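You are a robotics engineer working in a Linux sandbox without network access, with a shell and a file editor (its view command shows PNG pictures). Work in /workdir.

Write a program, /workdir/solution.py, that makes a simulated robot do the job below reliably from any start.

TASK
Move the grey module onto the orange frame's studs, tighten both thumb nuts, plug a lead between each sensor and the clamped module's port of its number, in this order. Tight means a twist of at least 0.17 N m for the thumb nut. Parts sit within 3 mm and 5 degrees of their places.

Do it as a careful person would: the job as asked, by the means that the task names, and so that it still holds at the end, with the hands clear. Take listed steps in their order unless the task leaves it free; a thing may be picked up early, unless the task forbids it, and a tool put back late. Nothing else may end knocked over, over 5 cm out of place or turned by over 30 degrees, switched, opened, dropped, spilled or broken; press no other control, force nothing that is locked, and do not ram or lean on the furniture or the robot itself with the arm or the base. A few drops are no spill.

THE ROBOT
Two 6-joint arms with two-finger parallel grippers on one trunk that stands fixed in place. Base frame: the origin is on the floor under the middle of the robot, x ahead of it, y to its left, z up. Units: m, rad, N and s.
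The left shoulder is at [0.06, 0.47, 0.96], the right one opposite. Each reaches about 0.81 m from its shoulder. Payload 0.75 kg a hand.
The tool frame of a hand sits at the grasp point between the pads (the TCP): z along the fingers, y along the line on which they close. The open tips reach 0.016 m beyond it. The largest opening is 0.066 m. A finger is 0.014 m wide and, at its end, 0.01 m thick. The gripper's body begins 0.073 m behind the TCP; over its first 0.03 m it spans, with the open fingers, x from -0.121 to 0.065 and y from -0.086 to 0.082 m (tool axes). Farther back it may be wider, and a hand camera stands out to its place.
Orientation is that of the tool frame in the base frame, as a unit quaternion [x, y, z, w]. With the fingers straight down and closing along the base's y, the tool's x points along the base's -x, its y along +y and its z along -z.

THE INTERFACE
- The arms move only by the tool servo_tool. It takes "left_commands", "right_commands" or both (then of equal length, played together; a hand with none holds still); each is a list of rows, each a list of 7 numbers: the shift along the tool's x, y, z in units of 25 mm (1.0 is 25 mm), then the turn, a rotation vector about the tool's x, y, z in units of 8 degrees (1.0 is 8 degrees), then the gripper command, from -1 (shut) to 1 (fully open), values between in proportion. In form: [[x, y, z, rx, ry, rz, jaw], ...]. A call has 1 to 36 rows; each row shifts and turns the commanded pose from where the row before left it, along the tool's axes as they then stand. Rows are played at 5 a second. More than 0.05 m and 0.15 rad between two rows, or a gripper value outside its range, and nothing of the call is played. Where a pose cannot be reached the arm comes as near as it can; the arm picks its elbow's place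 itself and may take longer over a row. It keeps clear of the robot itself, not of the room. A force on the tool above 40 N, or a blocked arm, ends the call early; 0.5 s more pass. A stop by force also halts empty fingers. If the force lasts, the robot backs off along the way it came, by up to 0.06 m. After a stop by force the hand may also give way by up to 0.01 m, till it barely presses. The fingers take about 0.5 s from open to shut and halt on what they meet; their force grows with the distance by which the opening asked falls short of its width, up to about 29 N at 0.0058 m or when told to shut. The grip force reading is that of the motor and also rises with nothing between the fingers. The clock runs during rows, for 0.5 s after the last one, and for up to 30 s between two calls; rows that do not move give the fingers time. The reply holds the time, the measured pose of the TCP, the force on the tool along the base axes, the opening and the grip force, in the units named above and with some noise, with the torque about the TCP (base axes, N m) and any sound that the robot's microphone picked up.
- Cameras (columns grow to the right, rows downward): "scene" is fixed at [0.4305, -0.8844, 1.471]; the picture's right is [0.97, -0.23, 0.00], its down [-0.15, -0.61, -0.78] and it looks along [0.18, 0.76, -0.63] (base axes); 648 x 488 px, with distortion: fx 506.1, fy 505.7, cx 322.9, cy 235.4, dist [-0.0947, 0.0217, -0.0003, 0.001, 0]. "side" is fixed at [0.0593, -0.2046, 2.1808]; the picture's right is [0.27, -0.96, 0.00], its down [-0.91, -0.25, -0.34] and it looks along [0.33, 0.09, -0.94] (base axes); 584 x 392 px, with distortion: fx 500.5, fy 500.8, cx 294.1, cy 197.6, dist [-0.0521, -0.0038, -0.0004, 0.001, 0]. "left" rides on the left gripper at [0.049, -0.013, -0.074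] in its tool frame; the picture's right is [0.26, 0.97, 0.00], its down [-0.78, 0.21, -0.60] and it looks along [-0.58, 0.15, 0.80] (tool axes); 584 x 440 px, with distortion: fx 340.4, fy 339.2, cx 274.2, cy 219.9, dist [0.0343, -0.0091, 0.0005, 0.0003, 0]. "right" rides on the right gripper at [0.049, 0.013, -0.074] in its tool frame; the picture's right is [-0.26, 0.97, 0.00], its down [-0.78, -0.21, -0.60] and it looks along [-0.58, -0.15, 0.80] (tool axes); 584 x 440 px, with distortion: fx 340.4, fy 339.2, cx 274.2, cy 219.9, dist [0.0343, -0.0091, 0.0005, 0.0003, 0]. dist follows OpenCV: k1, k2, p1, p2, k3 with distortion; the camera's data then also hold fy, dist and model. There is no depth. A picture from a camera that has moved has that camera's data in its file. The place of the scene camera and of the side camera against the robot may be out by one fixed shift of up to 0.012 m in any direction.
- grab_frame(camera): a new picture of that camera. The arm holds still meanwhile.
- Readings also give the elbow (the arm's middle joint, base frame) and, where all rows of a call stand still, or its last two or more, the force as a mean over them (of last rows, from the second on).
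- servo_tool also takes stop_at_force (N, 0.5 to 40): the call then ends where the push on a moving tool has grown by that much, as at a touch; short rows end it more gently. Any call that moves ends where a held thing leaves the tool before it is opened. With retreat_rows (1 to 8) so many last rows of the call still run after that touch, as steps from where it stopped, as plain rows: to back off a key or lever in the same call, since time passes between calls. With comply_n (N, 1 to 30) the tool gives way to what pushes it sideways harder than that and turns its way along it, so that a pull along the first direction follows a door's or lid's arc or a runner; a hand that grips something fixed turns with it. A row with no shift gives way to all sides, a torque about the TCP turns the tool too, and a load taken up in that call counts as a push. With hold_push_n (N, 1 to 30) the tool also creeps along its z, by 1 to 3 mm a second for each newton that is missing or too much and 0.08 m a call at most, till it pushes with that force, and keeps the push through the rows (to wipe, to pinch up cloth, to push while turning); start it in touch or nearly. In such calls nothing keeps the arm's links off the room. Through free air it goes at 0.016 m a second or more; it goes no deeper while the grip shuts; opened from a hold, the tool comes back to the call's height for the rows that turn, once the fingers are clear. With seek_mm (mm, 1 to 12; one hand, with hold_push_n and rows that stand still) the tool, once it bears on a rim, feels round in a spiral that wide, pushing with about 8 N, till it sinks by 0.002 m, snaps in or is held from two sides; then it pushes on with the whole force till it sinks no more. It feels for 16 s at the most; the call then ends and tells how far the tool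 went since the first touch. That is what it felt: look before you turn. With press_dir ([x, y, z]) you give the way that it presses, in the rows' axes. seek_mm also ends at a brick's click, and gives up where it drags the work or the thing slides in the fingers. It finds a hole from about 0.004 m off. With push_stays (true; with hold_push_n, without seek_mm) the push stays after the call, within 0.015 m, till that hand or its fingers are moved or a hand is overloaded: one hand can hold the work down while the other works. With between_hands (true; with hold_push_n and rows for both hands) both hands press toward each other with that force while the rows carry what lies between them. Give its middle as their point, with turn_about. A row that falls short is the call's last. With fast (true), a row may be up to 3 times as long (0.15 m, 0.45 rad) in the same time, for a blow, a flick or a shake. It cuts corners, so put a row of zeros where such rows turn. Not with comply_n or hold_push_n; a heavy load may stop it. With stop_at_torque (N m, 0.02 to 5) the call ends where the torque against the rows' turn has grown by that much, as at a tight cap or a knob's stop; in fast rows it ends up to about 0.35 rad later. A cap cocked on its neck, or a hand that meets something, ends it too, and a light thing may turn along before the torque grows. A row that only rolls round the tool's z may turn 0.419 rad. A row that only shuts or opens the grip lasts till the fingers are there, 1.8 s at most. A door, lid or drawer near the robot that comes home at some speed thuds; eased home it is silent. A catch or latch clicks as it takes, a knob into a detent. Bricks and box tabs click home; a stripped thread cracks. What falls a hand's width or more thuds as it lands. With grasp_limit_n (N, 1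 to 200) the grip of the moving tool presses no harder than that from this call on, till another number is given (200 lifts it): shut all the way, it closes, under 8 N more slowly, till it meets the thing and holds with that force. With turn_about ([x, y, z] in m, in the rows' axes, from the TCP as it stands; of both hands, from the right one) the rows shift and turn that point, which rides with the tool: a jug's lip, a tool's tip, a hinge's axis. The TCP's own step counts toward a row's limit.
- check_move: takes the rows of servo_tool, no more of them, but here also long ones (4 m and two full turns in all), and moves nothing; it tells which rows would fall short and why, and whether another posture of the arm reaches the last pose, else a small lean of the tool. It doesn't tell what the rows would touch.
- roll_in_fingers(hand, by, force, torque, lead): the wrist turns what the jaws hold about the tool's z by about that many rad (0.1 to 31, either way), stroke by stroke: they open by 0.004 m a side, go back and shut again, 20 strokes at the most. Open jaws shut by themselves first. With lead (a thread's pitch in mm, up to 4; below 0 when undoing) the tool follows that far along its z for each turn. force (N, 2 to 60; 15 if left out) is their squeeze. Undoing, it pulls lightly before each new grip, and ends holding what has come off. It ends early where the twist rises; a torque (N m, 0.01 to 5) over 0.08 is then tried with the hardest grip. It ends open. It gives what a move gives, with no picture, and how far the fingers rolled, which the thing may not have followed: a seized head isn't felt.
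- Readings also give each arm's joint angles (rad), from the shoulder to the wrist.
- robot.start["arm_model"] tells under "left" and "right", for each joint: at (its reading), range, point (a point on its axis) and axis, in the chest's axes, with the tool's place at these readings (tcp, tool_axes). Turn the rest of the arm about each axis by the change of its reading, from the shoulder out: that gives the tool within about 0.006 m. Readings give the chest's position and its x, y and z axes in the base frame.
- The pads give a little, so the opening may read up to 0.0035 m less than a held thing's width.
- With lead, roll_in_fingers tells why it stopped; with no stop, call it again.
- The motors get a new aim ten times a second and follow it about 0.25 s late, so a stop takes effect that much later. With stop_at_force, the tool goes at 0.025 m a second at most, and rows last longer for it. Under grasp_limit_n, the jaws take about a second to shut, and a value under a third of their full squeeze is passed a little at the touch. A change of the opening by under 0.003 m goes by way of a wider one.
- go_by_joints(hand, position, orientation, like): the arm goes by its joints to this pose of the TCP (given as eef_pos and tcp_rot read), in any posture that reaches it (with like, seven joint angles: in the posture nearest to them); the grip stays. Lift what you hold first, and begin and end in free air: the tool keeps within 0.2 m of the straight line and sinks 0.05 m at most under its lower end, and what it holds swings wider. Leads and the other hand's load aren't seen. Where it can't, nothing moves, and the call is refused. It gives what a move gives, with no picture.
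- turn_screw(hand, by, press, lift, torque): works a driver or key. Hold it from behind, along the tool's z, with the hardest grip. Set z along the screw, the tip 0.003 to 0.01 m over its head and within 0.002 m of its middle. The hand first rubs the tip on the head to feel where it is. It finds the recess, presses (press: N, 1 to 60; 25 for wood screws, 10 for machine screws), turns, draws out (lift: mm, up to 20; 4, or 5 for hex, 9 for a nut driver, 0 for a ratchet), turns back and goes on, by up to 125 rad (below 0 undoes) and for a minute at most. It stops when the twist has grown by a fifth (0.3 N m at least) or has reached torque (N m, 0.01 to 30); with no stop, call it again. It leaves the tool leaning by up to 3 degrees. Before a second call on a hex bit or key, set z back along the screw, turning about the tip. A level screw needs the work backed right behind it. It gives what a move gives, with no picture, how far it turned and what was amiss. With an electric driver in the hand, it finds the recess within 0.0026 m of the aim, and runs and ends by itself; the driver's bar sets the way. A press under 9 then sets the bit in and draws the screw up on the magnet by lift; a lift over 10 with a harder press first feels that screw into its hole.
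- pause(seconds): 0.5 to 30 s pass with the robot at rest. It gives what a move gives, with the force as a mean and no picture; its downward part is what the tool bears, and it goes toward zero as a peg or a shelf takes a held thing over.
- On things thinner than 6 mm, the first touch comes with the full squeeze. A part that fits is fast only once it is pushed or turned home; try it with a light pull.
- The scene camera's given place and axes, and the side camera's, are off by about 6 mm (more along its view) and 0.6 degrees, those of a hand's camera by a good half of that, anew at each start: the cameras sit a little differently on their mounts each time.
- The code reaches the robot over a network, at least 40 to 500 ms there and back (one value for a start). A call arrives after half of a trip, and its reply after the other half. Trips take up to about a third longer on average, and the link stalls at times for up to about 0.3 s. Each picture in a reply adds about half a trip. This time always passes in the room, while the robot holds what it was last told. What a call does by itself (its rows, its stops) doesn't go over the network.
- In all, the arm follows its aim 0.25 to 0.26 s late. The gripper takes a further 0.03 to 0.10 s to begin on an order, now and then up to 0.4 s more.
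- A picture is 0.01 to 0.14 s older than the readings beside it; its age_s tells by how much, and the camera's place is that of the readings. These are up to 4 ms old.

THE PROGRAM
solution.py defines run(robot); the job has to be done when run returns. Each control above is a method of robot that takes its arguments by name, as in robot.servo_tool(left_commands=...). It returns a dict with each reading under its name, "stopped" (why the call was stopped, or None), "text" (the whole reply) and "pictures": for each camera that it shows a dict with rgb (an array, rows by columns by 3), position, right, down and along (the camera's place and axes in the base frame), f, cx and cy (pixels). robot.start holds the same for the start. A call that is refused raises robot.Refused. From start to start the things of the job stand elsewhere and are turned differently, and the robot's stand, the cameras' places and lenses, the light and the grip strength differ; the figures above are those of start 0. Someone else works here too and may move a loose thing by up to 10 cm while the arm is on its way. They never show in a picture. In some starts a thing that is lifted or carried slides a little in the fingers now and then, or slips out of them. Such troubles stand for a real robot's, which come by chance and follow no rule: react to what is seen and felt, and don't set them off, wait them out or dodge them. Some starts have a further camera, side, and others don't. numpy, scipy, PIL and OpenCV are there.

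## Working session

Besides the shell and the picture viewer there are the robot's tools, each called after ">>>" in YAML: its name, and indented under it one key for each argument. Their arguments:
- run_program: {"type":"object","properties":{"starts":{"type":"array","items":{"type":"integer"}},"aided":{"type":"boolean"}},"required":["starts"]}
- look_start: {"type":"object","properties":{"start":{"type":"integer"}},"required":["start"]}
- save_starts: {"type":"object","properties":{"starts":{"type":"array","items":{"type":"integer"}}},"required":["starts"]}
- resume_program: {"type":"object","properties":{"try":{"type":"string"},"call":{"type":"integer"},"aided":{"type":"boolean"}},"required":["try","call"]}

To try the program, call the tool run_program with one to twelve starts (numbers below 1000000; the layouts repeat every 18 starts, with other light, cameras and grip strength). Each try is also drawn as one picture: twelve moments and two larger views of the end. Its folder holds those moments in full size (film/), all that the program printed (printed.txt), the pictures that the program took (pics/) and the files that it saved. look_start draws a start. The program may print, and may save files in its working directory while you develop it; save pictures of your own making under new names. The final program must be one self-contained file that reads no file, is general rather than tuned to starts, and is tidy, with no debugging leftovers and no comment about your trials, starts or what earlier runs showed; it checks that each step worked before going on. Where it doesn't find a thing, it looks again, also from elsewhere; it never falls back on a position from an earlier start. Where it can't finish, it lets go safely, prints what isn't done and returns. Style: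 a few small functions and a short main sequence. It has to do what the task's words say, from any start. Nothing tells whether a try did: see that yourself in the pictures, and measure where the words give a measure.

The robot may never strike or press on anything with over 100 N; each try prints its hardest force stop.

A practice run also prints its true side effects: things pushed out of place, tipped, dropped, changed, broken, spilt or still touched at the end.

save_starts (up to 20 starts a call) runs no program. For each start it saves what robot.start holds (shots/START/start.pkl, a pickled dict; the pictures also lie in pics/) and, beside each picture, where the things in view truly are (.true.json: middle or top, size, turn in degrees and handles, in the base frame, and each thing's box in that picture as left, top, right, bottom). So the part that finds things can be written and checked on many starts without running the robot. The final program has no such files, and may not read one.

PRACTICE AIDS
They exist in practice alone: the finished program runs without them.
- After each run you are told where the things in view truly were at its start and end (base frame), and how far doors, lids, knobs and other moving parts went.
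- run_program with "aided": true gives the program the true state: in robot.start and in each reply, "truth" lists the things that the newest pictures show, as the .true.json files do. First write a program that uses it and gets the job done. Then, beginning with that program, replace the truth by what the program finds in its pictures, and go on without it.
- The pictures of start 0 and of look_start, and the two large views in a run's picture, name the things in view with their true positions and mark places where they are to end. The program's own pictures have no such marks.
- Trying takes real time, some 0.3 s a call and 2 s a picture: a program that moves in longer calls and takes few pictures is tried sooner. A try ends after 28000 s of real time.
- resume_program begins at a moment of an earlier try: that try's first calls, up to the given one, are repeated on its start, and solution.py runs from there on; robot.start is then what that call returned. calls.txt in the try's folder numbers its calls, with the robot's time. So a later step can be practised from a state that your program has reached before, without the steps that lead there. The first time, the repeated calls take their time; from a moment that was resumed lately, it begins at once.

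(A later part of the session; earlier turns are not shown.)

```bash
cd /workdir && cat src/30_see.py src/40_parts.py src/50_sight.py
```

```text
# ---------------------------------------------------------------- pictures, and fitting a part's edges to them

LIGHT, WARM, ANY = range(3)


class View:
    """A picture, the pose of its camera (T) and the mask of pixels that the fingers leave free."""

    def __init__(self, picture):
        self.rgb = picture['rgb']
        self.height, self.width = self.rgb.shape[:2]
        self.focal = np.array([picture['f'], picture.get('fy', picture['f'])])
        self.centre = np.array([picture['cx'], picture['cy']])
        self.dist = np.array(picture.get('dist', np.zeros(5)), float)
        R = np.array([picture['right'], picture['down'], picture['along']]).T
        self.T = pose(Rotation.from_matrix(R).as_matrix(), picture['position'])
        self.free = np.ones((self.height, self.width), np.uint8)
        colour = self.rgb.astype(np.float32)
        grey = colour.mean(2)
        self.white = max(np.percentile(grey, 90), 40)
        self.channels = np.dstack([grey, .7 * (colour[..., 0] - colour[..., 2])]) / self.white

    def pixels(self, P):
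        """Pixels of points given in the camera's axes."""
        x, y = np.moveaxis(np.clip(P[..., :2] / np.maximum(P[..., 2:], 1e-3), -2, 2), -1, 0)
        r = np.minimum(x * x + y * y, 1.5)
        k1, k2, p1, p2 = self.dist[:4]
        d = 1 + k1 * r + k2 * r * r
        return np.stack([x * d + 2 * p1 * x * y + p2 * (r + 2 * x * x),
                         y * d + p1 * (r + 2 * y * y) + 2 * p2 * x * y], -1) * self.focal + self.centre

    def project(self, points):
        return self.pixels(apply(inv(self.T), points))

    def rays(self, pixels):
        K = np.array([[self.focal[0], 0, self.centre[0]], [0, self.focal[1], self.centre[1]], [0, 0, 1]])
        m = cv2.undistortPoints(np.asarray(pixels, float).reshape(-1, 1, 2), K, self.dist).reshape(-1, 2)
        return np.c_[m, np.ones(len(m))] @ self.T[:3, :3].T

    def sample(self, image, points):
        """The image's values at a grid of points, and where they are seen."""
        u = self.project(points).astype(np.float32)
        return (cv2.remap(image, u[..., 0], u[..., 1], cv2.INTER_LINEAR),
                cv2.remap(self.free, u[..., 0], u[..., 1], cv2.INTER_NEAREST) > 0)

    def cover(self, points, margin=4):
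        """Masks the hull of these points (camera axes)."""
        hull = cv2.convexHull(np.int32(np.clip(self.pixels(points), -2000, 2000)))
        cv2.fillConvexPoly(self.free, hull, 0)
        cv2.polylines(self.free, [hull], True, 0, 2 * margin)


def edge_points(points, along, outward, channel, sign):
    """Rows of point, tangent, outward way, channel, and sign of inside less outside (0: either)."""
    n = len(points)
    return np.c_[points, np.broadcast_to(along, (n, 3)), np.broadcast_to(outward, (n, 3)),
                 np.full(n, channel), np.full(n, sign)]


def segment(a, b, outward, channel, sign, n):
    a, b = np.asarray(a, float), np.asarray(b, float)
    return edge_points(a + np.outer((np.arange(n) + .5) / n * .9 + .05, b - a), unit(b - a), outward, channel, sign)


def circle(centre, radius, channel, sign, n=16):
    outward = about(2, np.arange(n) * 2 * np.pi / n)[..., 0]
    return edge_points(centre + radius * outward, np.cross(Z, outward), outward, channel, sign)


def arc(z, radius, eye, near, channel, sign, n=16, centre=(0, 0)):
    """The near or the far half of a circle round the z axis."""
    E = circle(np.array([*centre, z]), radius, channel, sign, n)
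    facing = ((eye - E[:, :3]) * E[:, 6:9]).sum(1) / norm(eye - E[:, :3], axis=1)
    return E[facing > .1 if near else facing < -.1]


def rectangle(centre, hx, hy, channel, sign, nx=4, ny=4):
    c = np.asarray(centre, float)
    return np.vstack([segment(c + s * a - b, c + s * a + b, s * unit(a), channel, sign, n)
                      for a, b, n in ((hx * X, hy * Y, ny), (hy * Y, hx * X, nx)) for s in (1, -1)])


def outline(low, high, eye, channel, sign, counts, bevel=0., foot=True):
    """The silhouette of a box with rounded edges."""
    box, E = np.array([low, high], float), [np.zeros((0, 11))]
    for a, sb, sc in itertools.product(range(3), (-1, 1), (-1, 1)):
        b, c = (a + 1) % 3, (a + 2) % 3
        p, corner, outward = box[0].copy(), np.zeros(3), np.zeros(3)
        p[b], p[c], corner[b], corner[c] = box[int(sb > 0), b], box[int(sc > 0), c], sb, sc
        facing = (eye - p) * corner
        if facing[b] * facing[c] < 0 and (foot or a == 2 or p[2] > low[2]):
            outward[b], outward[c] = sb * abs(facing[c]), sc * abs(facing[b])
            p += (unit(outward) - corner) * bevel
            E.append(segment(p, p + np.eye(3)[a] * (box[1, a] - box[0, a]), unit(outward), channel, sign, counts[a]))
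    return np.vstack(E)


def flanks(r0, r1, z0, z1, eye, channel, sign, n=4, centre=(0, 0)):
    """The two sides of a cylinder or cone along z."""
    c = np.array([*centre, 0.])
    half = np.arccos(min(1, r0 / max(norm((eye - c)[:2]), 1e-6)))
    return np.vstack([segment(c + o * r0 + z0 * Z, c + o * r1 + z1 * Z, o, channel, sign, n)
                      for o in about(2, heading(eye - c) + np.array([half, -half]))[..., 0]])


def unhidden(E, eye, boxes, inset=1.5 * MM):
    """The edge points that no box hides from the eye."""
    length = norm(eye - E[:, :3], axis=1)
    way = (eye - E[:, :3]) / length[:, None] + 1e-9
    seen = np.ones(len(E), bool)
    for low, high in boxes:
        a, b = (np.add(low, inset) - E[:, :3]) / way, (np.subtract(high, inset) - E[:, :3]) / way
        enter, leave = np.minimum(a, b).max(1), np.maximum(a, b).min(1)
        seen &= ~((enter < leave) & (leave > 0) & (enter < length))
    return E[seen]


def match_edges(view, C, E, reach):
    """For the model points in view (C: model to camera): point, normal, pixels to the nearest edge, its weight."""
    P = apply(C, E[:, :3])
    u = view.pixels(P)
    seen = (P[:, 2] > .02) & (u > 3).all(1) & (u < [view.width - 4, view.height - 4]).all(1)
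    seen[seen] = view.free[u[seen, 1].astype(int), u[seen, 0].astype(int)] > 0
    E, P, u = E[seen], P[seen], u[seen]
    if not len(E):
        return P, u, np.zeros(0), np.zeros(0)
    along, outward = (view.pixels(P + E[:, k:k + 3] @ C[:3, :3].T * MM) - u for k in (3, 6))
    along /= norm(along, axis=1, keepdims=True) + 1e-9
    normal = np.c_[-along[:, 1], along[:, 0]]
    normal *= np.sign((outward * normal).sum(1) + 1e-12)[:, None]
    steps = np.arange(-np.ceil(reach) - 2, np.ceil(reach) + 3)
    lines = [(u[:, None] + steps[:, None] * normal[:, None] + s * along[:, None]).astype(np.float32)
             for s in (0, -1.2, 1.2)]
    profile = np.mean([cv2.remap(view.channels, g[..., 0], g[..., 1], cv2.INTER_LINEAR,
                                 borderMode=cv2.BORDER_REPLICATE) for g in lines], 0)
    free = cv2.remap(view.free, lines[0][..., 0], lines[0][..., 1], cv2.INTER_NEAREST)[:, 1:-1] > 0
    fall, channel, sign = profile[:, :-2] - profile[:, 2:], E[:, 9:10], E[:, 10:]
    single = np.where(channel == LIGHT, fall[..., 0], fall[..., 1])
    g = np.where(channel == ANY, norm(fall, axis=2), np.where(sign == 0, np.abs(single), single * sign)) * free
    peaks = (g[:, 1:-1] >= g[:, :-2]) & (g[:, 1:-1] > g[:, 2:])
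    score = np.sqrt(np.maximum(g[:, 1:-1], 0)) * peaks * np.exp(-.5 * (steps[2:-2] / (.8 * reach)) ** 2)
    k, each = score.argmax(1) + 1, np.arange(len(E))
    a, b, c = g[each, k - 1], g[each, k], g[each, k + 1]
    offset = steps[k + 1] + np.clip(.5 * (a - c) / np.minimum(a - 2 * b + c, -1e-6), -.6, .6)
    return P, normal, offset, np.clip((b - .025) / .08, 0, 1) * (score.max(1) > 0)


class Fit:
    """Pose T of a model fitted to some views, given a guess with its covariance and the search widths in pixels."""

    def __init__(self, views, model, guess, covariance, reaches=(12, 8, 5, 3, 2, 2), start=None):
        self.T, prior = guess if start is None else start, inv(covariance)
        for reach in reaches:
            J, offset, weight = (np.concatenate(part) for part in zip(*(self.measure(v, model, reach) for v in views)))
            step, scale = np.zeros(6), max(reach / 3, .6)
            for _ in range(4):
                w = weight / (1 + ((offset - J @ step) / scale) ** 2) ** 2 / (2 * scale) ** 2
                self.information = (J.T * w) @ J
                step = np.linalg.solve(self.information + prior, (J.T * w) @ offset - prior @ gap(self.T, guess))
            self.T = nudged(self.T, step)
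        self.support = (weight * (np.abs(offset - J @ step) < reach / 2)).sum()
        self.share = self.support / max(len(offset), 1)

    def measure(self, view, model, reach):
        C = inv(view.T) @ self.T
        P, normal, offset, weight = match_edges(view, C, model(inv(C)[:3, 3]), reach)
        g = normal * view.focal
        g = np.c_[g, -(g * P[:, :2]).sum(1) / P[:, 2]] / P[:, 2:]
        R = view.T[:3, :3]
        return np.c_[g @ R.T, np.cross(P - C[:3, 3], g) @ R.T], offset, weight


# ---------------------------------------------------------------- the parts' shapes

# Frame: origin on the middle of its plate, x from the sensors toward the studs.
PLATE, PLATE_HEIGHT = np.array([.1, .15]), .042
SENSORS = np.array([[-.0562, y, .036] for y in (.114, .038, -.038, -.114)])
SENSOR_LABELS = SENSORS * [0, 1, 0] + [-.0853, 0, 0]
STUDS = np.array([[.051, .108, .012], [.051, -.108, .012]])
FRAME_BLOCKS = [((x - .0137, y - .0137, 0), (x + .0137, y + .0137, z)) for x, y, z in SENSORS]
FRAME_BLOCKS += [((.0717, -.0597, 0), (.0827, .0597, .0117))]
# Module: origin under the middle of its flange; the ports in the order of their numbers.
FLANGE, BODY = np.array([.0258, .122, .003]), ((-.0274, -.0657, .003), (.0274, .0657, .045))
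PORTS = np.array([[.0077, y, .046] for y in (.048, .016, -.016, -.048)])
HOLES = np.array([[.0109, .108, .003], [.0109, -.108, .003]])
SEAT, STUD_HEIGHT = flat(STUDS[0, 0] - HOLES[0, 0], 0, .0013), .0143
# Nut: origin under its neck. Plug: origin on its tip, z toward the lead.
NUT_RADIUS, NECK_RADIUS, NUT_NECK, NUT_HEIGHT = .0122, .008, .0075, .02
PLUG = dict(tip=.0045, tip_end=.009, ring=.0075, ring_end=.021, body=.007, body_end=.044, boot=.0035, boot_end=.054)


def frame_edges(eye, fine=True):
    E = [outline((*-PLATE, -.0117), (*PLATE, 0), eye, WARM, 1, (25, 36, 2), .0015),
         outline(*FRAME_BLOCKS[-1], eye, WARM, -1, (2, 14, 2))]
    for block, socket, label in zip(FRAME_BLOCKS, SENSORS, SENSOR_LABELS):
        E += [outline(*block, eye, LIGHT, -1, (4, 4, 4), .001), rectangle(label, .0111, .0152, WARM, -1)]
        E += [circle(socket, .0088, LIGHT, 1)] * fine
    return unhidden(np.vstack(E), eye, FRAME_BLOCKS)


def module_edges(eye):
    rim = rectangle((0, 0, FLANGE[2]), *FLANGE[:2], ANY, 0, 8, 40)
    E = [outline(*BODY, eye, ANY, 0, (5, 16, 5), .003, foot=False), rim[np.abs(rim[:, 1]) > .075],
         rectangle((-.01535, 0, BODY[1][2]), .00815, .0622, LIGHT, 1, 3, 16)]
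    E += [circle(port, .0085, ANY, 0) for port in PORTS] + [circle(port, .0043, LIGHT, -1, 10) for port in PORTS]
    E += [circle(hole, .00335, LIGHT, -1, 10) for hole in HOLES]
    return unhidden(np.vstack(E), eye, [BODY])


def nut_edges(eye):
    foot = np.vstack([flanks(NECK_RADIUS, NECK_RADIUS, 0, NUT_NECK, eye, LIGHT, -1, 5),
                      arc(0, NECK_RADIUS, eye, True, LIGHT, -1)])
    way = eye - foot[:, :3]
    under = foot[:, :2] + way[:, :2] * ((NUT_NECK - foot[:, 2]) / np.maximum(way[:, 2], 1e-6))[:, None]
    return np.vstack([circle(NUT_HEIGHT * Z, NUT_RADIUS - .3 * MM, ANY, 0, 36), foot[norm(under, axis=1) > .013],
                      flanks(NUT_RADIUS, NUT_RADIUS, NUT_NECK, NUT_HEIGHT, eye, ANY, 0, 6),
                      arc(NUT_NECK, NUT_RADIUS - .2 * MM, eye, True, ANY, 0, 24)])


def plug_edges(eye, p=PLUG):
    from_tip = eye[2] < p['tip_end']
    return np.vstack([flanks(p['tip'], p['tip'], .001, p['tip_end'] - .002, eye, ANY, 0, 3),
                      arc(.0003, p['tip'] - .0004, eye, not from_tip, ANY, 0, 12),
                      flanks(p['ring'], p['ring'], p['tip_end'], p['ring_end'], eye, ANY, 0, 6),
                      arc(p['tip_end'], p['ring'], eye, True, ANY, 0), arc(p['ring_end'], p['ring'], eye, True, LIGHT, 0),
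                      flanks(p['body'], p['body'], p['ring_end'] + .002, p['body_end'] - .001, eye, LIGHT, -1, 9),
                      flanks(p['boot'], p['boot'] * .8, p['body_end'] + .003, p['boot_end'], eye, LIGHT, -1, 3)])


def finger_edges(width):
    x, z, E = .0027, .0163, []
    for s in (1, -1):
        y = s * width / 2
        E += [segment((x - .0049, y, z), (x + .0049, y, z), Z, LIGHT, -1, 5),
              segment((x - .0049, y, z), (x - .0255, y + s * .0057, -.041), -X, LIGHT, -1, 20),
              segment((x + .0049, y + s * .0025, z), (x + .0145, y + s * .0224, -.031), X + s * Y + Z, LIGHT, -1, 24)[:16]]
    return np.vstack(E)


def finger_hulls(width):
    """Corner points (tool axes) of solids that hide as much of a hand's picture as the fingers do."""
    wedge = np.array([[-2.2, 0, 16.3], [7.6, 0, 16.3], [7.6, 2.5, 16.3], [-23, 5, -41], [19, 5, -41], [19, 27, -41],
                      [-23, 27, -41], [-40, 8, -70], [-40, 45, -70]])
    root = np.array([[x, y, z] for x in (-24, 21) for y in (8, 50) for z in (-30, -62)])
    return [(hull * MM + [0, width / 2, 0]) * [1, s, 1] for hull in (wedge, root) for s in (1, -1)]


# ---------------------------------------------------------------- the room


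class Room:
    """What is known of the things on the table, as boxes to keep clear of."""

    def __init__(self):
        self.frame, self.boxes, self.depth = None, {}, .62

    @property
    def table(self):
        return .88 if self.frame is None else self.frame[2, 3] - PLATE_HEIGHT

    def put(self, name, T, low, high):
        self.boxes[name] = (inv(T), np.add(high, low) / 2, np.subtract(high, low) / 2)

    def set_frame(self, T):
        self.frame = T
        self.put('plate', T, (*-PLATE, -PLATE_HEIGHT), (*PLATE, 0))
        for k, block in enumerate(FRAME_BLOCKS):
            self.put(('block', k), T, *block)

    def distance(self, points):
        """Beyond `depth` stand things that lean back from the work; they count as a sloping wall."""
        height = points[..., 2] - self.table
        least = np.minimum(height, self.depth + .45 * height - points[..., 0])
        for T, centre, half in self.boxes.values():
            out = np.abs(apply(T, points) - centre) - half
            least = np.minimum(least, norm(np.maximum(out, 0), axis=-1) + np.minimum(out.max(-1), 0))
        return least


# ---------------------------------------------------------------- looking, and measuring the arms against the frame


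def mounting(side):
    """Pose of a hand's camera in its tool, as built."""
    R = np.array([[.2555 * side, .9668, 0], [-.776, .205 * side, -.5965], [-.5767, .1524 * side, .8026]]).T
    return pose(Rotation.from_matrix(R).as_matrix(), (.0485, -.013 * side, -.074))


def look(arm):
    """A new picture from an arm's camera, placed by the true pose of the hand."""
    view = View(arm.robot.grab_frame(camera=arm.hand)['pictures'][arm.hand])
    view.arm, view.reading, view.rounding, view.gape = arm, arm.reading, arm.rounding, arm.width
    view.T = arm.pose @ arm.lens
    for hull in finger_hulls(arm.width):
        view.cover(apply(inv(arm.lens), hull))
    return view


def measure_lens(arm, views):
    """Finds how the camera sits on the hand from where it sees the fingers."""
    steps, built = [], mounting(arm.side)
    for view in views:
        bare = View.__new__(View)
        bare.__dict__.update(view.__dict__, T=np.eye(4), free=np.ones_like(view.free))
        fit = Fit([bare], lambda eye: finger_edges(view.gape), inv(built), spread(.004, .005), (25, 16, 10, 6, 4, 3, 2, 2))
        steps.append((fit.support, gap(inv(fit.T), built)))
    best = max(support for support, _ in steps)
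    return nudged(built, np.median([step for support, step in steps if support > .9 * best], 0))


def best_pose(arm, poses, costs=0., margin=.015, opening=None, alone=False):
    """Index of the pose that is reached best, or None; clear of things, joints off their limits, little travel."""
    qs = np.array([arm.joints_for(T) for T in poses]).reshape(-1, 6)
    cost = costs + 4 * np.maximum(.3 - arm.slack(qs), 0) + .05 * np.abs(qs - arm.joints).sum(1)
    for k in np.argsort(cost):
        if arm.slack(qs[k]) > 0 and arm.clearance(qs[k], opening, alone)[0] > margin:
            return k
    return None


def face(arm, target, distance, turn=0., tilt=25 * DEG, roll=0.):
    """Points a hand's camera at a target, as near to the given way (turn: off the line from the shoulder) as it can."""
    aim = mounting(arm.side)[:3, 3], unit([-.36, .1 * arm.side, .93])
    changes = np.array(list(itertools.product((0, -20, 20, -40, 40), (0, 12, -12, 25, 40), (0, -40, 40, 90, -90), (0, 20, 40))))
    poses = []
    for more_turn, more_tilt, more_roll, farther in changes:
        R = leaning(heading(target - arm.shoulder) + turn + more_turn * DEG, tilt + more_tilt * DEG, roll + more_roll * DEG)
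        poses.append(pose(R, target - R @ (aim[0] + aim[1] * distance * (1 + farther / 100))))
    k = best_pose(arm, poses, np.abs(changes) @ [.01, .015, .005, .02], margin=.035)
    if k is None:
        raise Trouble('the %s camera cannot be brought to bear' % arm.hand)
    arm.move(poses[k])
    return look(arm)


def overhead(view, z, centre, half, step):
    """Grid of points on a level plane; rows run along x, columns along y."""
    xs, ys = (np.arange(c - h, c + h, step) for c, h in zip(centre, np.broadcast_to(half, 2)))
    return np.stack(np.broadcast_arrays(xs[:, None], ys, z), -1)


def matches(features, seen, grid, pattern, radius, yaws, count):
    """Best (score, pose) of a pattern, a function of a part's own x and y, on a map of features."""
    step = grid[1, 0, 0] - grid[0, 0, 0]
    x, y = np.mgrid[-int(radius / step):int(radius / step) + 1, -int(radius / step):int(radius / step) + 1] * step
    maps = np.atleast_3d(features * (seen if features.ndim == 2 else seen[..., None])).astype(np.float32)
    scores = []
    for yaw in yaws:
        kernel = np.atleast_3d(pattern(x * np.cos(yaw) + y * np.sin(yaw), y * np.cos(yaw) - x * np.sin(yaw)))
        kernel = kernel.astype(np.float32) / np.abs(kernel).sum(dtype=np.float32)
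        scores.append(sum(cv2.filter2D(maps[..., k], -1, kernel[..., k], borderType=cv2.BORDER_CONSTANT)
                          for k in range(maps.shape[2])))
    scores, found, near = np.array(scores), [], max(2, int(radius / step / 3))
    for _ in range(count):
        a, i, j = np.unravel_index(scores.argmax(), scores.shape)
        found.append((scores[a, i, j], flat(*grid[i, j], yaws[a])))
        scores[np.abs(wrap(yaws - yaws[a])) < 1, max(i - near, 0):i + near + 1, max(j - near, 0):j + near + 1] = -9
    return found


def inside(x, y, hx, hy):
    return (np.abs(x) < hx) & (np.abs(y) < hy)


def orange(view):
    r, g, b = np.moveaxis(view.rgb.astype(np.float32), 2, 0)
    return ((r > 1.45 * b + 12) & (r > 1.15 * g) & (r > .4 * view.white)).astype(np.float32)


def frame_pattern(x, y):
    plate = 2. * inside(x, y, *PLATE) - inside(x, y, *(PLATE + .04))
    return plate - 3. * sum(inside(x + .066, y - sensor[1], .03, .016) for sensor in SENSORS)


def fit_frame(view, guess, covariance, rough=(18, 12, 8, 5)):
    start = Fit([view], lambda eye: frame_edges(eye, False), guess, covariance, rough).T if rough else None
    return Fit([view], frame_edges, guess, covariance, (4, 3, 2, 2), start)


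def anchored(view):
    """Corrects the pose of a view's camera by what it shows of the frame."""
    frame = view.arm.room.frame
    fit = fit_frame(view, frame, carried(spread(1.2 * MM, .3 * DEG), view.T, frame[:3, 3]), (5,))
    say('anchor', mmdeg(gap(fit.T, frame)), int(fit.support))  #DEV
    if fit.support > 50:
        view.T = frame @ inv(fit.T) @ view.T
    return view


def find_frame(view, centre=(.5, 0, .78), half=.4):
    """The frame's fit in a view whose camera may be some degrees out."""
    grid = overhead(view, centre[2], centre[:2], half, .005)
    colour, seen = view.sample(2 * orange(view) - 1, grid)
    found = matches(colour, seen, grid, frame_pattern, .24, np.arange(0, 360, 6) * DEG, 4)
    fit = max((fit_frame(view, T, spread(.03, .07)) for _, T in found), key=lambda f: f.support)
    return fit if fit.support > 110 and fit.share > .6 else None


class Calibration:
    """Joint offsets and camera mounts of both arms, and the frame's pose, from all sightings of the frame."""

    PRIOR = np.r_[np.tile(np.r_[[1.2 * DEG] * 3, [2.5 * DEG] * 3, [.6 * MM] * 3, [.15 * DEG] * 3], 2), 1, 1, 1, 1]

    def __init__(self, arms, room):
        self.arms, self.room, self.sightings, self.state = arms, room, [], np.zeros(28)
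        self.lenses = [arm.lens for arm in arms]

    def predict(self, state, k, reading, rounding):
        own = state[12 * k:12 * k + 12]
        hand = shifted(self.arms[k].tool_at(reading + own[:6]), rounding)
        return hand @ nudged(self.lenses[k], own[6:]), flat(*state[24:])

    def add(self, view, fit):
        if not self.sightings:
            self.state[24:] = *fit.T[:3, 3], heading(fit.T[:3, 0])
        noise = inv(fit.information + 1e3 * np.eye(6)) + carried(spread(.35 * MM, .07 * DEG), view.T, fit.T[:3, 3])
        self.sightings = self.sightings[-39:] + [(self.arms.index(view.arm), view.reading, view.rounding,
                                                  inv(view.T) @ fit.T, np.linalg.cholesky(inv(noise)).T)]

    def solve(self):
        for _ in range(3):
            H, b = np.diag(self.PRIOR ** -2.), -np.r_[self.state[:24], np.zeros(4)] / self.PRIOR ** 2
            for k, reading, rounding, C, weight in self.sightings:
                def miss(state):
                    camera, frame = self.predict(state, k, reading, rounding)
                    return weight @ gap(camera @ C, frame)
                r, J = miss(self.state), np.zeros((6, 28))
                for i in [*range(12 * k, 12 * k + 12), *range(24, 28)]:
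                    J[:, i] = (miss(self.state + 1e-5 * np.eye(28)[i]) - r) / 1e-5
                trust = 1 / (1 + r @ r / 20) if len(self.sightings) > 6 else 1
                H, b = H + trust * J.T @ J, b - trust * J.T @ r
            self.state += np.linalg.solve(H, b)
        for k, arm in enumerate(self.arms):
            arm.offsets = self.state[12 * k:12 * k + 6].copy()
            arm.lens = nudged(self.lenses[k], self.state[12 * k + 6:12 * k + 12])
        self.room.set_frame(flat(*self.state[24:]))
```

```bash
cd /workdir && cat src/55_find.py src/60_job.py src/61_fit_in.py src/62_module.py
```

```text
# ---------------------------------------------------------------- finding the loose things


def best_fit(views, model, guesses, covariance, reaches=(8, 5, 3, 2)):
    return max((Fit(views, model, T, covariance, reaches) for T in guesses), key=lambda fit: fit.support)


def contrast(view, grid, size):
    """Brightness on a grid against that of the surroundings, and where it is seen."""
    grey, seen = view.sample(view.channels[..., 0], grid)
    sigma = size / (grid[1, 0, 0] - grid[0, 0, 0])
    weight = seen.astype(np.float32)
    around = cv2.GaussianBlur(grey * weight, (0, 0), sigma) / (cv2.GaussianBlur(weight, (0, 0), sigma) + 1e-4)
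    return np.clip((grey - around) / (around + .1), -.6, .6), seen


def module_pattern(x, y):
    ports = [np.hypot(x - px, y - py) for px, py, _ in PORTS]
    label = inside(x + .01535, y, .008, .062) * 1.
    body = inside(x, y, *BODY[1][:2]) * .25 - inside(x, y, *np.add(BODY[1][:2], .012)) * .25
    pattern = label - .45 * inside(x + .01535, y, .018, .07) + body + sum(1. * (r < .008) - 3.5 * (r < .0043) for r in ports)
    return pattern + .3 * inside(x, y, *BODY[1][:2])


def find_module(view, z, centre, half):
    """Fit of the module standing at height z near the centre, or None."""
    grid = overhead(view, z + BODY[1][2], centre[:2], np.add(half, .08), .002)
    found = matches(*contrast(view, grid, .03), grid, module_pattern, .085, np.arange(0, 360, 5) * DEG, 6)
    level, loose = spread([.006, .006, .003], [.01, .01, .06]), spread(.008, .1)
    fit = best_fit([view], module_edges, [shifted(T, -BODY[1][2] * Z) for _, T in found], level)
    guesses = [fit.T, fit.T @ flat(0, 0, 0, np.pi)]
    fit = best_fit([view], module_edges, guesses, level)
    if fit.share < .65:
        top = pose(p=BODY[1][2] * Z)
        guesses = [T @ top @ pose(about(axis, a)) @ inv(top) for T in guesses for axis in (0, 1) for a in (-.12, .12)]
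        fit = best_fit([view], module_edges, guesses + [fit.T], loose, (10, 8, 5, 3, 2))
    return fit if fit.support > 90 and fit.share > .52 else None


def yellow(view):
    hue, saturation, value = np.moveaxis(cv2.cvtColor(view.rgb.astype(np.float32), cv2.COLOR_RGB2HSV), 2, 0)
    return ((hue > 31) & (hue < 70) & (saturation > .22) & (value > .35 * view.white)).astype(np.float32)


def nut_pattern(x, y):
    r = np.hypot(x, y)
    return 3. * (r < .0105) - (r > .015) * (r < .023)


def find_nuts(view, z, centre, half):
    """Places of the nuts that stand at height z near the centre."""
    grid = overhead(view, z + NUT_HEIGHT, centre[:2], np.add(half, .025), .0015)
    found = matches(*view.sample(2 * yellow(view) - 1, grid), grid, nut_pattern, .024, np.zeros(1), 5)
    fits = [Fit([view], nut_edges, shifted(T, -NUT_HEIGHT * Z), spread([.004, .004, .002], .01), (5, 4, 3))
            for score, T in found if score > .7]
    places = []
    for fit in sorted(fits, key=lambda fit: -fit.support):
        if fit.support > 18 and all(norm(fit.T[:3, 3] - p) > .022 for p in places):
            places.append(fit.T[:3, 3])
    return places


# ---------------------------------------------------------------- the job


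class Job:
    """The two arms and all that they have learnt."""

    def __init__(self, robot):
        self.robot, self.room = robot, Room()
        self.left, self.right = self.arms = [Arm(robot, hand, self.room) for hand in SIDE]
        self.left.other, self.right.other = self.right, self.left
        for arm in self.arms:
            arm.lens = mounting(arm.side)
        self.calibration, self.module, self.nuts = None, None, []


def park(arm):
    arm.move(pose(leaning(0, 0), arm.shoulder + [.24, -.06 * arm.side, .08]))


def first_sight(job):
    """Finds the frame from high up and measures the cameras' mounts on the way."""
    for arm in job.arms:
        park(arm)
    for target, roll in itertools.product(((.48, 0, .78), (.45, .15, .78), (.45, -.15, .78)), (0, 2.4)):
        views = []
        for arm in job.arms:
            views.append([look(arm), face(arm, np.array(target), .4, roll=roll)])
            park(arm)
            arm.lens = measure_lens(arm, views[-1])
        for arm, (_, view) in zip(job.arms, views):
            view.T = shifted(arm.tool_at(view.reading), view.rounding) @ arm.lens
        found = [(view, fit) for _, view in views if (fit := find_frame(view))]
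        if found:
            return found
    raise Trouble('the orange frame is nowhere to be seen')


def survey(job):
    """Learns where the frame is, and how far each joint's reading is off, by looking at it from many sides."""
    found = first_sight(job)
    job.calibration = calibration = Calibration(job.arms, job.room)
    for view, fit in found:
        calibration.add(view, fit)
    calibration.solve()
    job.room.depth = job.room.frame[0, 3] + PLATE[0] + .02
    for arm in job.arms:
        good = 0
        for turn, tilt, roll, distance in ((0, 20, 0, .26), (30, 15, 80, .24), (-30, 55, 140, .24), (35, 60, -140, .22),
                                           (0, 30, -70, .2), (-25, 45, 0, .2), (20, 35, 40, .3), (-20, 25, -30, .3)):
            view = face(arm, job.room.frame[:3, 3], distance, turn * DEG, tilt * DEG, roll * DEG)
            fit = find_frame(view, job.room.frame[:3, 3], .3)
            if fit:
                calibration.add(view, fit)
                calibration.solve()
                good += 1
            if good == 6:
                break
        if good < 4:
            raise Trouble('the %s camera does not make out the frame' % arm.hand)
        park(arm)


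# ---------------------------------------------------------------- putting a held part into its place


def bear_down(arm, goal, point, forces, near=1. * MM):
    """Lowers a point of the tool toward where it is in `goal`, ever harder; gives the height that is left."""
    def height():
        return apply(arm.pose, point)[2] - apply(goal, point)[2]

    for force in forces:
        for _ in range(8):
            before = height()
            arm.press(shifted(goal, max(before - .003, 0) * Z), point, -force * Z)
            if height() < near:
                return height()
            if before - height() < .7 * MM or not force:
                break
    return height()


def feel_in(arm, measure, rim, forces, near=1. * MM, tries=14):
    """Tries a held part at the likeliest places till it goes home; measure() gives the tool's pose there, and the part's foot."""
    spots = np.stack(np.mgrid[-12:13, -12:13], -1).reshape(-1, 2) * .4 * MM
    belief = np.exp(-.5 * (norm(spots, axis=1) / (1.3 * MM)) ** 2)
    reach = np.exp(-.5 * (norm(spots[:, None] - spots, axis=2) / (1.3 * MM)) ** 2)
    for _ in range(tries):
        home, point = measure()
        goal = shifted(home, [*spots[(reach @ belief).argmax()], 0])
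        arm.settle(shifted(goal, (rim + .003) * Z), point, 1.2 * MM, 4)
        left = bear_down(arm, goal, point, forces, near)
        touch = (apply(arm.pose, point) - apply(home, point))[:2]
        say('peck', (goal - home)[:2, 3] * 1000, 'at', touch * 1000, 'left', round(left * 1000, 1))  #DEV
        if left < near + 1.5 * MM:
            return
        belief *= 1 - .8 * (left > rim - .002) * np.exp(-(norm(spots - touch, axis=1) / (1.3 * MM)) ** 4)
        arm.press(arm.pose, point, 0 * Z)
        arm.slide(shifted(goal, (rim + .005) * Z))
    raise Trouble('the part does not go into its place')


def let_go(arm, opening=WIDEST, rise=.06):
    arm.press(arm.pose, (0, 0, 0), 0 * Z)
    arm.grip(opening)
    arm.slide(shifted(arm.pose, rise * Z))


# ---------------------------------------------------------------- the module

MODULE_BALLS = np.array([(0, y, .026, .029) for y in (-.045, -.015, .015, .045)]
                        + [(x, y, .003, .006) for x in (-.02, .02) for y in (-.117, -.085, .085, .117)])


def search_places(job, arm, near=None):
    """Points to look at: round where a thing was last, then all over the arm's part of the table."""
    last = [] if near is None else [(*near[:2], job.room.table)]
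    sweep = [(x, y * arm.side, job.room.table) for x, y in ((.42, .3), (.6, .33), (.56, .16), (.36, .14), (.45, .5))]
    return np.array(last + sweep + [job.room.frame[:3, 3]])


def from_above(arm, point, distance, attempt=0):
    return face(arm, np.asarray(point), distance, (0, .5, -.5)[attempt % 3], 32 * DEG, (2.6, -2.6)[attempt % 2] * arm.side)


def place_module(room, T):
    room.put('module', T, *BODY)
    room.put('flange', T, FLANGE * [-1, -1, 0], FLANGE)


def module_in(job, view, point, half):
    """Pose of the module in a view, standing on the table, the plate or the studs; or None."""
    plate = job.room.frame[2, 3]
    fits = [find_module(view, z, point, half) for z in (job.room.table, plate + .005)]
    fits = [Fit([view], module_edges, fit.T, spread(.01, .1), (4, 3, 2, 2)) for fit in fits if fit]
    return max(fits, key=lambda fit: fit.support).T if fits else None


def locate_module(job, near=None):
    arms = job.arms if near is None or near[1] > job.room.frame[1, 3] - .02 else job.arms[::-1]
    for arm in arms:
        park(arm.other)
        for attempt, point in enumerate(search_places(job, arm, near)):
            T = module_in(job, from_above(arm, point, .33, attempt), point, .22)
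            if T is not None:
                place_module(job.room, T)
                T = module_in(job, from_above(arm, T[:3, 3], .22, attempt), T[:3, 3], .05)
            if T is not None:
                place_module(job.room, T)
                return T
    raise Trouble('the module is nowhere to be seen')


def module_grips():
    """Tool poses in the module's axes that take its body across the width, and what each costs."""
    grips, costs = [], []
    for tilt, way, roll, along in itertools.product(np.r_[0:40:10, 40:61:5] * DEG, (1, -1), (0, np.pi), np.arange(5) * .0125):
        R = leaning(way * np.pi / 2, tilt, roll)
        grips.append(pose(R, np.array([0, -way * along, .025 + .004 * np.sin(tilt)]) - .008 * R[:, 2]))
        costs.append(.6 * tilt ** 2 + 25 * along)
    return grips, np.array(costs)


def grip_costs(job, arm, grips, T):
    """For each grip, what it costs this arm to come down on the module at T; infinite where it cannot."""
    boxes = dict(job.room.boxes)
    place_module(job.room, T)
    qs = np.array([[arm.joints_for(shifted(T @ G, lift * Z)) for G in grips] for lift in (0, .03, .06)])
    room = np.min([arm.clearance(q, WIDEST, alone=True) for q in qs], 0)
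    job.room.boxes = boxes
    free = arm.slack(qs).min(0)
    smooth = np.abs(qs[0] - qs[2]).max(1) < .8
    return np.where((free > .02) & (room > .0015) & smooth, 4 * np.maximum(.25 - free, 0) + 30 * np.maximum(.07 - free, 0), np.inf)


def module_plan(job, T):
    """The next carry (arm, grip, where to): to the studs, or to a stop from which an arm can get it there.

    At the end of an arm's reach the module goes onto the studs leaning back a little."""
    frame, (grips, costs) = job.room.frame, module_grips()
    leans, line = np.array([0, 3, 6, 9]) * DEG, HOLES[0, 0] * X
    seats = [frame @ SEAT @ pose(about(1, -a), line + (FLANGE[0] + line[0]) * a * Z) @ pose(p=-line) for a in leans]
    stops = [frame @ flat(.008, y, SEAT[2, 3]) for y in (.05, .02, -.02)]
    stops += [flat(*T[:3, 3], heading(T[:3, 0]) + turn) for turn in (1.5, -1.5)]
    places = seats + stops
    table = np.array([[grip_costs(job, arm, grips, place) for place in places + [T]] for arm in job.arms])
    legs = table[:, :, None] + table[:, None, :-1] + costs + .7
    onward = np.r_[8 * leans, np.full(len(stops), np.inf)]
    for _ in range(2):
        onward[len(seats):] = (legs[:, len(seats):-1].min((0, 3)) + onward).min(1)
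    total = legs[:, -1] + onward[:, None]
    if not np.isfinite(total.min()):
        raise Trouble('no grip gets the module to the studs')
    k, goal, grip = np.unravel_index(total.argmin(), total.shape)
    return job.arms[k], grips[grip], places[goal], goal < len(seats)


def pick_module(job, arm, T, grip):
    arm.grip(WIDEST)
    arm.move(shifted(T @ grip, .055 * Z))
    arm.settle(shifted(T @ grip, .045 * Z), within=2 * MM, tries=3)
    fit = Fit([look(arm)], module_edges, T, spread(.004, .03), (16, 10, 6, 4, 3))
    if fit.share < .4 or norm(gap(fit.T, T)[:3]) > .008:
        raise Trouble('the module is no longer where it was')
    arm.slide(T @ grip)
    if arm.settle(T @ grip, within=2 * MM, tries=3) < 5 * MM:
        arm.grip(0., grasp_limit_n=200)
    if abs(arm.width - 2 * BODY[1][0]) > .005:
        let_go(arm)
        raise Trouble('the %s hand missed the module' % arm.hand)
    for name in ('module', 'flange'):
        job.room.boxes.pop(name, None)
    arm.carry(MODULE_BALLS, grip)
    arm.slide(shifted(arm.pose, .07 * Z))


def held_module(arm, grip):
    """The grip on the module as the other hand's camera shows it; the module can slide and swing between the pads."""
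    view, guess = anchored(look(arm.other)), arm.pose @ inv(grip)
    free = carried(spread([.006, .002, .006], [.012, .12, .012]), arm.pose, guess[:3, 3])
    starts = [arm.pose @ pose(about(1, a * DEG)) @ inv(grip) for a in (0, 4, -4, 9, -9, 15, -15)]
    starts += [guess @ pose(p=step) for step in (.007 * Y, -.007 * Y, -.007 * Z)]
    fit = max((Fit([view], module_edges, guess, free, (12, 8, 5, 3, 2), T) for T in starts), key=lambda f: f.support)
    say('held', mmdeg(gap(fit.T, guess)), int(fit.support), round(fit.share, 2))  #DEV
    return inv(fit.T) @ arm.pose if fit.support > 55 else grip


def carry_module(job, T):
    """One carry of the module."""
    arm, grip, place, last = module_plan(job, T)
    park(arm.other)
    pick_module(job, arm, T, grip)
    job.module = place

    def measure():
        seen = held_module(arm, grip)
        return place @ seen, apply(inv(seen), HOLES[0, 0] * X)

    try:
        arm.move(shifted(place @ grip, .04 * Z), .6)
        from_above(arm.other, place[:3, 3] + [0, -.06 * arm.side, .03], .21)
        if last:
            feel_in(arm, measure, job.room.frame[2, 3] + STUD_HEIGHT - apply(place, HOLES[0, 0] * X)[2], (0, 2, 5, 8))
        else:
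            goal, point = measure()
            arm.slide(shifted(goal, .004 * Z))
            bear_down(arm, shifted(goal, -.003 * Z), point, (0, 1, 3))
    finally:
        let_go(arm)
        place_module(job.room, place)


def mount_module(job):
    seat = job.room.frame @ SEAT
    for _ in range(4):
        job.module = locate_module(job, None if job.module is None else job.module[:3, 3])
        miss = gap(job.module, seat)
        say('module at', job.module[:3, 3] * 1000, 'miss', mmdeg(miss), tr(job, 'module'))  #DEV
        if norm(miss[:3]) < .004 and norm(miss[3:]) < 2 * DEG:
            place_module(job.room, seat)
            return
        carry_module(job, job.module)
    raise Trouble('the module does not sit on the studs')
```

```bash
cd /workdir && cat src/64_nuts.py src/90_main.py harness.py e8.py build.py off.py t8.py
```

```text
# ---------------------------------------------------------------- the thumb nuts

NUT_BALLS, NUT_OPENING = np.array([[0, 0, .013, .012]]), .04
NUT_TILTS = np.array([0, 10, 20, 25, 30, 35, 40, 45]) * DEG


def nut_grip(azimuth, tilt):
    """Pose of a tool that holds a nut, from the nut's foot."""
    R = leaning(azimuth, tilt)
    return pose(R, .015 * Z - R @ [.0027, 0, .009])


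def place_nuts(job, places):
    """Notes where loose nuts stand."""
    job.nuts = places
    for name in [name for name in job.room.boxes if name[0] == 'nut']:
        del job.room.boxes[name]
    for k, p in enumerate(places):
        job.room.put(('nut', k), pose(p=p), (-.011, -.011, 0), (.011, .011, NUT_HEIGHT))
        job.room.depth = max(job.room.depth, p[0] + .03)


def arcs(arm, foot, tilt, lifts):
    """Runs of azimuths, clockwise, at which the open hand can stand round a nut."""
    azimuths = heading(foot - arm.shoulder) + np.arange(170, -171, -5) * DEG
    qs = np.array([[arm.joints_for(shifted(nut_grip(a, tilt), foot + lift * Z)) for a in azimuths] for lift in lifts])
    good = (arm.slack(qs).min(0) > .04) & (np.min([arm.clearance(q, NUT_OPENING, True) for q in qs], 0) > 0)
    good[1:] &= np.abs(np.diff(qs, axis=1)).max((0, 2)) < .3
    return [np.array([a for a, _ in run]) for ok, run in itertools.groupby(zip(azimuths, good), lambda x: x[1]) if ok]


def best_stroke(arm, foot, tilts=NUT_TILTS):
    """Tilt and azimuths of the longest stroke that turns a nut on a stud."""
    strokes = [(tilt, run) for tilt in tilts for run in arcs(arm, foot, tilt, (0, .012))]
    return max(strokes, key=lambda stroke: len(stroke[1]), default=(0, []))


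def locate_nut(job):
    """Place of a loose nut on the table."""
    arm = job.left
    park(arm.other)
    for attempt, point in enumerate([*job.nuts, *search_places(job, arm)]):
        found = find_nuts(from_above(arm, point, .3, attempt), job.room.table, point, .25)
        found = [p for p in found if p[1] > job.room.frame[1, 3] and job.room.distance(p + .02 * Z) > -.012]
        for p in sorted(found, key=lambda p: norm(p - arm.shoulder)):
            close = find_nuts(from_above(arm, p, .17, attempt), job.room.table, p, .12)
            if any(norm(p - q) < .015 for q in close):
                close.sort(key=lambda q: norm(p - q))
                place_nuts(job, close + [q for q in found if all(norm(q - c) > .02 for c in close)])
                return close[0]
    raise Trouble('no loose nut is to be seen')


def nut_in(view, guess, covariance):
    """Fit of a nut near a guessed pose."""
    steps = [0 * Z] + [.005 * s * axis for axis in np.eye(3) for s in (1, -1)]
    fits = [Fit([view], nut_edges, guess, covariance, (12, 8, 6, 4), shifted(guess, step)) for step in steps]
    return max(fits, key=lambda fit: fit.support)


def pick_nut(job, arm, foot, tilts):
    """Takes up a nut with one of these tilts, the first being the best; gives the grip."""
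    others = [p for p in job.nuts if norm(p - foot) > .02]
    place_nuts(job, others)
    choices = [(tilt, run[len(run) // 2], len(run)) for tilt in tilts for run in arcs(arm, foot, tilt, (0, .02, .045))]
    place_nuts(job, [foot] + others)
    if not choices:
        raise Trouble('the %s hand cannot get at the nut' % arm.hand)
    tilt, azimuth, _ = max(choices, key=lambda c: min(c[2], 6) - list(tilts).index(c[0]))
    grip = nut_grip(azimuth, tilt)
    arm.grip(NUT_OPENING + .008)
    arm.move(shifted(grip, foot + .045 * Z))
    arm.settle(shifted(grip, foot + .03 * Z), within=2 * MM, tries=3)
    fit = nut_in(look(arm), pose(p=foot), spread([.003, .003, .002], .01))
    say('nut seen', (fit.T[:3, 3] - foot) * 1000, int(fit.support), round(fit.share, 2), 'tilt', tilt / DEG)  #DEV
    if fit.share < .45:
        raise Trouble('the nut is no longer where it was')
    arm.slide(shifted(grip, fit.T[:3, 3]))
    if arm.settle(shifted(grip, fit.T[:3, 3]), within=1.5 * MM, tries=5) < 4 * MM:
        arm.grip(0., grasp_limit_n=200)
    if abs(arm.width - 2 * NUT_RADIUS) > .004:
        let_go(arm, NUT_OPENING + .008)
        raise Trouble('the %s hand missed the nut' % arm.hand)
    grip = shifted(arm.pose, -fit.T[:3, 3])
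    place_nuts(job, others)
    arm.carry(NUT_BALLS, grip)
    arm.slide(shifted(arm.pose, .045 * Z))
    return grip


def held_nut(arm, grip):
    """The grip on a nut as the hand's own camera shows it."""
    guess = arm.pose @ inv(grip)
    fit = nut_in(look(arm), guess, carried(spread([.003, .0015, .003], [.01, .06, .01]), arm.pose, guess[:3, 3]))
    say('held nut', mmdeg(gap(inv(arm.pose) @ fit.T, inv(grip))), int(fit.support), round(fit.share, 2), arm.width)  #DEV
    return inv(fit.T) @ arm.pose if fit.share > .4 else grip


def facing(grip, azimuth):
    """A grip on a round part, turned about the part's axis to this azimuth."""
    return flat(0, 0, 0, azimuth - heading(np.cross(grip[:3, 1], Z))) @ grip


# ---------------------------------------------------------------- the main sequence


def persist(step, job, *arguments, tries=5):
    """Does a step, and begins it anew when it goes wrong."""
    for left in range(tries - 1, -1, -1):
        try:
            return step(job, *arguments)
        except Trouble as trouble:
            print('%s: %s' % (step.__name__, trouble))
            if not left:
                raise
import pickle, time, traceback, sys, os
np.set_printoptions(precision=2, suppress=True, linewidth=170)
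LOG, TAG, JOB, NCALL = [], [''], [None], [0]
def tag(t): TAG[0] = t
def say(*a): print('[%d %.0fs]' % (NCALL[0], JOB[0].t if JOB[0] and hasattr(JOB[0], 't') else 0), *a, flush=True)
def mmdeg(g): return np.round(g * np.r_[[1000] * 3, [57.3] * 3], 1)
_look = look
def look(arm):
    v = _look(arm)
    LOG.append(dict(tag=TAG[0], hand=arm.hand, n=NCALL[0], jpg=cv2.imencode('.png', v.rgb)[1], focal=v.focal, centre=v.centre, dist=v.dist, T=v.T, reading=v.reading,
                    rounding=v.rounding, gape=v.gape, lens=arm.lens, offsets=arm.offsets, pose=arm.pose, frame=arm.room.frame, truth=JOB[0].truth if JOB[0] else None))
    return v
class Spy:
    def __init__(s, robot): s.robot, s.start, s.Refused = robot, robot.start, robot.Refused
    def __getattr__(s, name):
        def call(**k):
            r = getattr(s.robot, name)(**k); NCALL[0] += 1
            if JOB[0]:
                JOB[0].t = r.get('time', getattr(JOB[0], 't', 0))
                if 'truth' in r: JOB[0].truth = r['truth']
            if name != 'grab_frame':
                x = extra(r)
                if x: say(name, {a: b for a, b in k.items() if 'commands' not in a}, '|', x)
            return r
        return call
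def extra(r): return ' / '.join(l for l in r['text'].split('\n') if not l.startswith(('time', 'left_', 'right_', 'chest', 'left joints', 'right joints', 'stops so far')))
def tr(job, name): return [np.round(np.array(t['centre']) * 1000) for t in job.truth or [] if name in t['name']]
def checkpoint(job, name):
    rb = job.robot; job.robot = None
    for a in job.arms: a.robot = None
    pickle.dump((job, NCALL[0]), open('ck_%s.pkl' % name, 'wb')) if False else pickle.dump((flatten(job), NCALL[0]), open('ck_%s.pkl' % name, 'wb'))
    job.robot = rb
    for a in job.arms: a.robot = rb
    say('CHECKPOINT', name, 'call', NCALL[0])
def flatten(job):
    c = job.calibration
    return dict(job={k: v for k, v in job.__dict__.items() if k not in ('robot', 'room', 'left', 'right', 'arms', 'calibration')}, room=job.room.__dict__,
                arms=[{k: v for k, v in a.__dict__.items() if k not in ('robot', 'room', 'other')} for a in job.arms],
                cal={k: v for k, v in c.__dict__.items() if k not in ('arms', 'room')})
def restore(job, path):
    d, NCALL[0] = pickle.load(open(path, 'rb'))
    job.__dict__.update(d['job']); job.room.__dict__.update(d['room'])
    for a, x in zip(job.arms, d['arms']): a.__dict__.update(x); a.note(job.robot.start)
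    JOB[0].t = job.robot.start['time']
    job.calibration = Calibration(job.arms, job.room); job.calibration.__dict__.update(d['cal'])
def run(robot):
    job = JOB[0] = Job(Spy(robot)); job.truth = job.truth0 = robot.start.get('truth'); t0 = time.process_time()
    try: experiment(job)
    except Exception: print(traceback.format_exc()[-1500:])
    finally:
        pickle.dump(LOG, open('log.pkl', 'wb')); say('cpu', round(time.process_time() - t0))
def start_no(): return int(os.getcwd().split('start')[-1].split('_')[0])
SURVEYS = {4: '009', 1: '009', 0: '019', 5: '019', 9: '019', 13: '019'}
def begin(job):
    if job.robot.start['time'] > 1: restore(job, '/workdir/runs/%s_start%d/ck_survey.pkl' % (SURVEYS[start_no()], start_no()))
    else: tag('survey'); survey(job); checkpoint(job, 'survey')
def experiment(job):
    begin(job); tag('module'); persist(mount_module, job); F = job.room.frame
    arm = job.left; tag('nut'); foot = apply(F, STUDS[0] * [1, 1, 0] + [0, 0, .0043])
    p = locate_nut(job); say('nut', p * 1000, tr(job, 'nut'))
    tilts = sorted(NUT_TILTS, key=lambda t: -len(best_stroke(arm, foot, [t])[1]))
    grip = pick_nut(job, arm, p, tilts); tag('held'); grip = held_nut(arm, grip)
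    tilt = between(grip[:3, 2], -Z); _, run = best_stroke(arm, foot, [tilt]); say('tilt', tilt / DEG, 'run', run[[0, -1]] / DEG)
    G = facing(grip, run[0]); arm.move(shifted(G, foot + .035 * Z), .6); grip = held_nut(arm, grip); G = facing(grip, run[0]); P = inv(G)[:3, 3]
    now = lambda: (apply(arm.pose, P) - foot) * 1000
    arm.settle(shifted(G, foot + .014 * Z), P); say('hover', now()); look(arm)
    side = lambda: look(arm.other)
    face(arm.other, foot + .01 * Z, .2, tilt=40 * DEG)
    for f in (0, 2, 4, 4):
        arm.press(shifted(G, foot + max(now()[2] * MM - .003, 0) * Z), P, -f * Z); say(f, now())
    side(); say(tr(job, 'nut')); tag('turn'); turned = 0
    for n in range(40):
        h = now()[2] * MM
        r = arm.follow([arm.joints_for(shifted(facing(grip, a), foot + (h - .001) * Z)) for a in run[1:]], .7, (P, -3 * Z, 0 * Z), stop_at_torque=.15)
        a = heading(np.cross(arm.pose[:3, 1], Z)); done = (run[0] - a + .3) % (2 * np.pi) - .3; turned += done
        say(n, 'turned', round(turned / DEG), now(), 'T', r[arm.hand + '_wrist_torque'], arm.width, tr(job, 'nut'))
        if n < 3: side()
        if r['stopped']: break
        h = now()[2] * MM; arm.press(arm.pose, P, 0 * Z); arm.grip(NUT_OPENING)
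        if n == 0: side(); say('   open', tr(job, 'nut')); grip = nut_grip(0, tilt); P = inv(grip)[:3, 3]
        arm.follow([arm.joints_for(shifted(facing(grip, a), foot + h * Z)) for a in run[::-1]])
        arm.settle(shifted(facing(grip, run[0]), foot + h * Z), P, 2 * MM, 3)
        if n % 3 == 0:
            fit = nut_in(look(arm), pose(p=foot + h * Z), spread([.001, .001, .004], .01)); say('   seen', (fit.T[:3, 3] - foot) * 1000, int(fit.support), tr(job, 'nut'))
        arm.grip(0., grasp_limit_n=12)
    side(); say(tr(job, 'nut'))
    let_go(arm, NUT_OPENING); side()
"""build.py [dev_file]: joins src/*.py into solution.py (dev: plus harness and experiment; else #DEV lines are dropped)"""
import glob,sys
s=''.join(open(f).read() for f in sorted(glob.glob('/workdir/src/*.py')))
open('/workdir/lib.py','w').write(s)
if len(sys.argv)>1: s+='\n\n'+open('/workdir/harness.py').read()+'\n\n'+open(sys.argv[1]).read()
else: s=''.join(l for l in s.splitlines(True) if '#DEV' not in l)
open('/workdir/solution.py','w').write(s)
compile(s,'solution.py','exec')
import pickle, os, glob
os.system('python3 /workdir/build.py --lib') if False else None
exec(''.join(open(f).read() for f in sorted(glob.glob('/workdir/src/*.py'))))
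from tools import sheet, lab
np.set_printoptions(precision=2, suppress=True, linewidth=170)
def mmdeg(g): return np.round(g * np.r_[[1000] * 3, [57.3] * 3], 1)
def say(*a): print(*a)
def tag(t): pass
def views(run, tag=None):
    V = []
    for e in pickle.load(open('/workdir/runs/%s/log.pkl' % run, 'rb')):
        if tag and not e['tag'].startswith(tag): continue
        T = e['T']
        v = View(dict(rgb=cv2.imdecode(e['jpg'], 1), f=e['focal'][0], fy=e['focal'][1], cx=e['centre'][0], cy=e['centre'][1], dist=e['dist'], right=T[:3, 0], down=T[:3, 1], along=T[:3, 2], position=T[:3, 3]))
        v.e = e; v.gape = e['gape']
        for hull in finger_hulls(e['gape']): v.cover(apply(inv(e['lens']), hull))
        V.append(v)
    return V
def draw(v, fits=(), s=1, text='', mask=False, gamma=1):
    im = v.rgb[..., ::-1].copy()
    if gamma != 1: im = (255 * (im / 255.) ** gamma).astype(np.uint8)
    if mask: im[v.free == 0] = im[v.free == 0] // 2 + np.uint8([0, 0, 70])
    im = cv2.resize(im, None, fx=s, fy=s, interpolation=cv2.INTER_CUBIC)
    for model, T in fits:
        C = inv(v.T) @ T; P, n, o, w = match_edges(v, C, model(inv(C)[:3, 3]), 2)
        for p, oo, ww in zip(v.pixels(P), o, w):
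            cv2.circle(im, tuple(np.int32(((p + .5) * s - .5) * 8)), 9, (0, 255, 0) if abs(oo) < 1 and ww > .3 else (255, 0, 255), -1, cv2.LINE_AA, 3)
    cv2.putText(im, str(text), (5, 20), 0, .6, (0, 255, 255), 2)
    return im
def crop(v, im, point, half, s=1):
    u = v.project(np.array(point)) * s; return cv2.getRectSubPix(im, (int(2 * half * s),) * 2, (float(u[0]), float(u[1])))
from off import *; from tools import load, truth
import time
FR={0:(.55,-.051),1:(.552,-.047),2:(.497,.042),3:(.506,-.103),4:(.45,0),5:(.40,-.051),6:(.498,-.1),7:(.448,-.006),8:(.445,-.098),9:(.549,0),10:(.45,0),11:(.45,.052),12:(.546,-.051),13:(.551,.003),14:(.445,-.056),15:(.445,.052),16:(.511,.031),17:(.499,-.105)}
class R: pass
def mk(s,d=(0,0,0)):
    r=R(); r.start=load(s); job=Job(r); job.room.set_frame(shifted(flat(*FR[s],.781),d)); job.room.depth=FR[s][0]+.12+d[0]; return job
if __name__=='__main__':
  for s,d in [(9,(0,0,0)),(9,(.012,0,0)),(9,(.009,0,-.009)),(13,(.012,0,0)),(13,(.009,0,-.009)),(0,(.012,0,0)),(0,(.008,.008,-.005)),(16,(.008,-.008,-.005)),(2,(.008,-.008,-.005)),(3,(.008,.008,-.005))]:
    job=mk(s,d); t=[t for t in truth(s) if 'module' in t['name']][0]; T=shifted(flat(*t['centre'][:2],.7413,np.radians(t['yaw']+90)),d); out=[]
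    for k in range(3):
        try: arm,G,P,last=module_plan(job,T)
        except Trouble as e: out.append('FAIL'); break
        out.append((arm.hand,'tilt',round(np.degrees(between(G[:3,2],-Z))),'camdown' if G[2,0]<0 else 'camup','y',round((G[1,3]+.008*G[1,2])*1000),'to',(inv(job.room.frame)@P)[:2,3].round(2).tolist(),'lean',round(between(P[:3,2],Z)/DEG),'slack',round(float(arm.slack(arm.joints_for(P@G))),2))); T=P
        if last: break
    print(s,d,*out)
```

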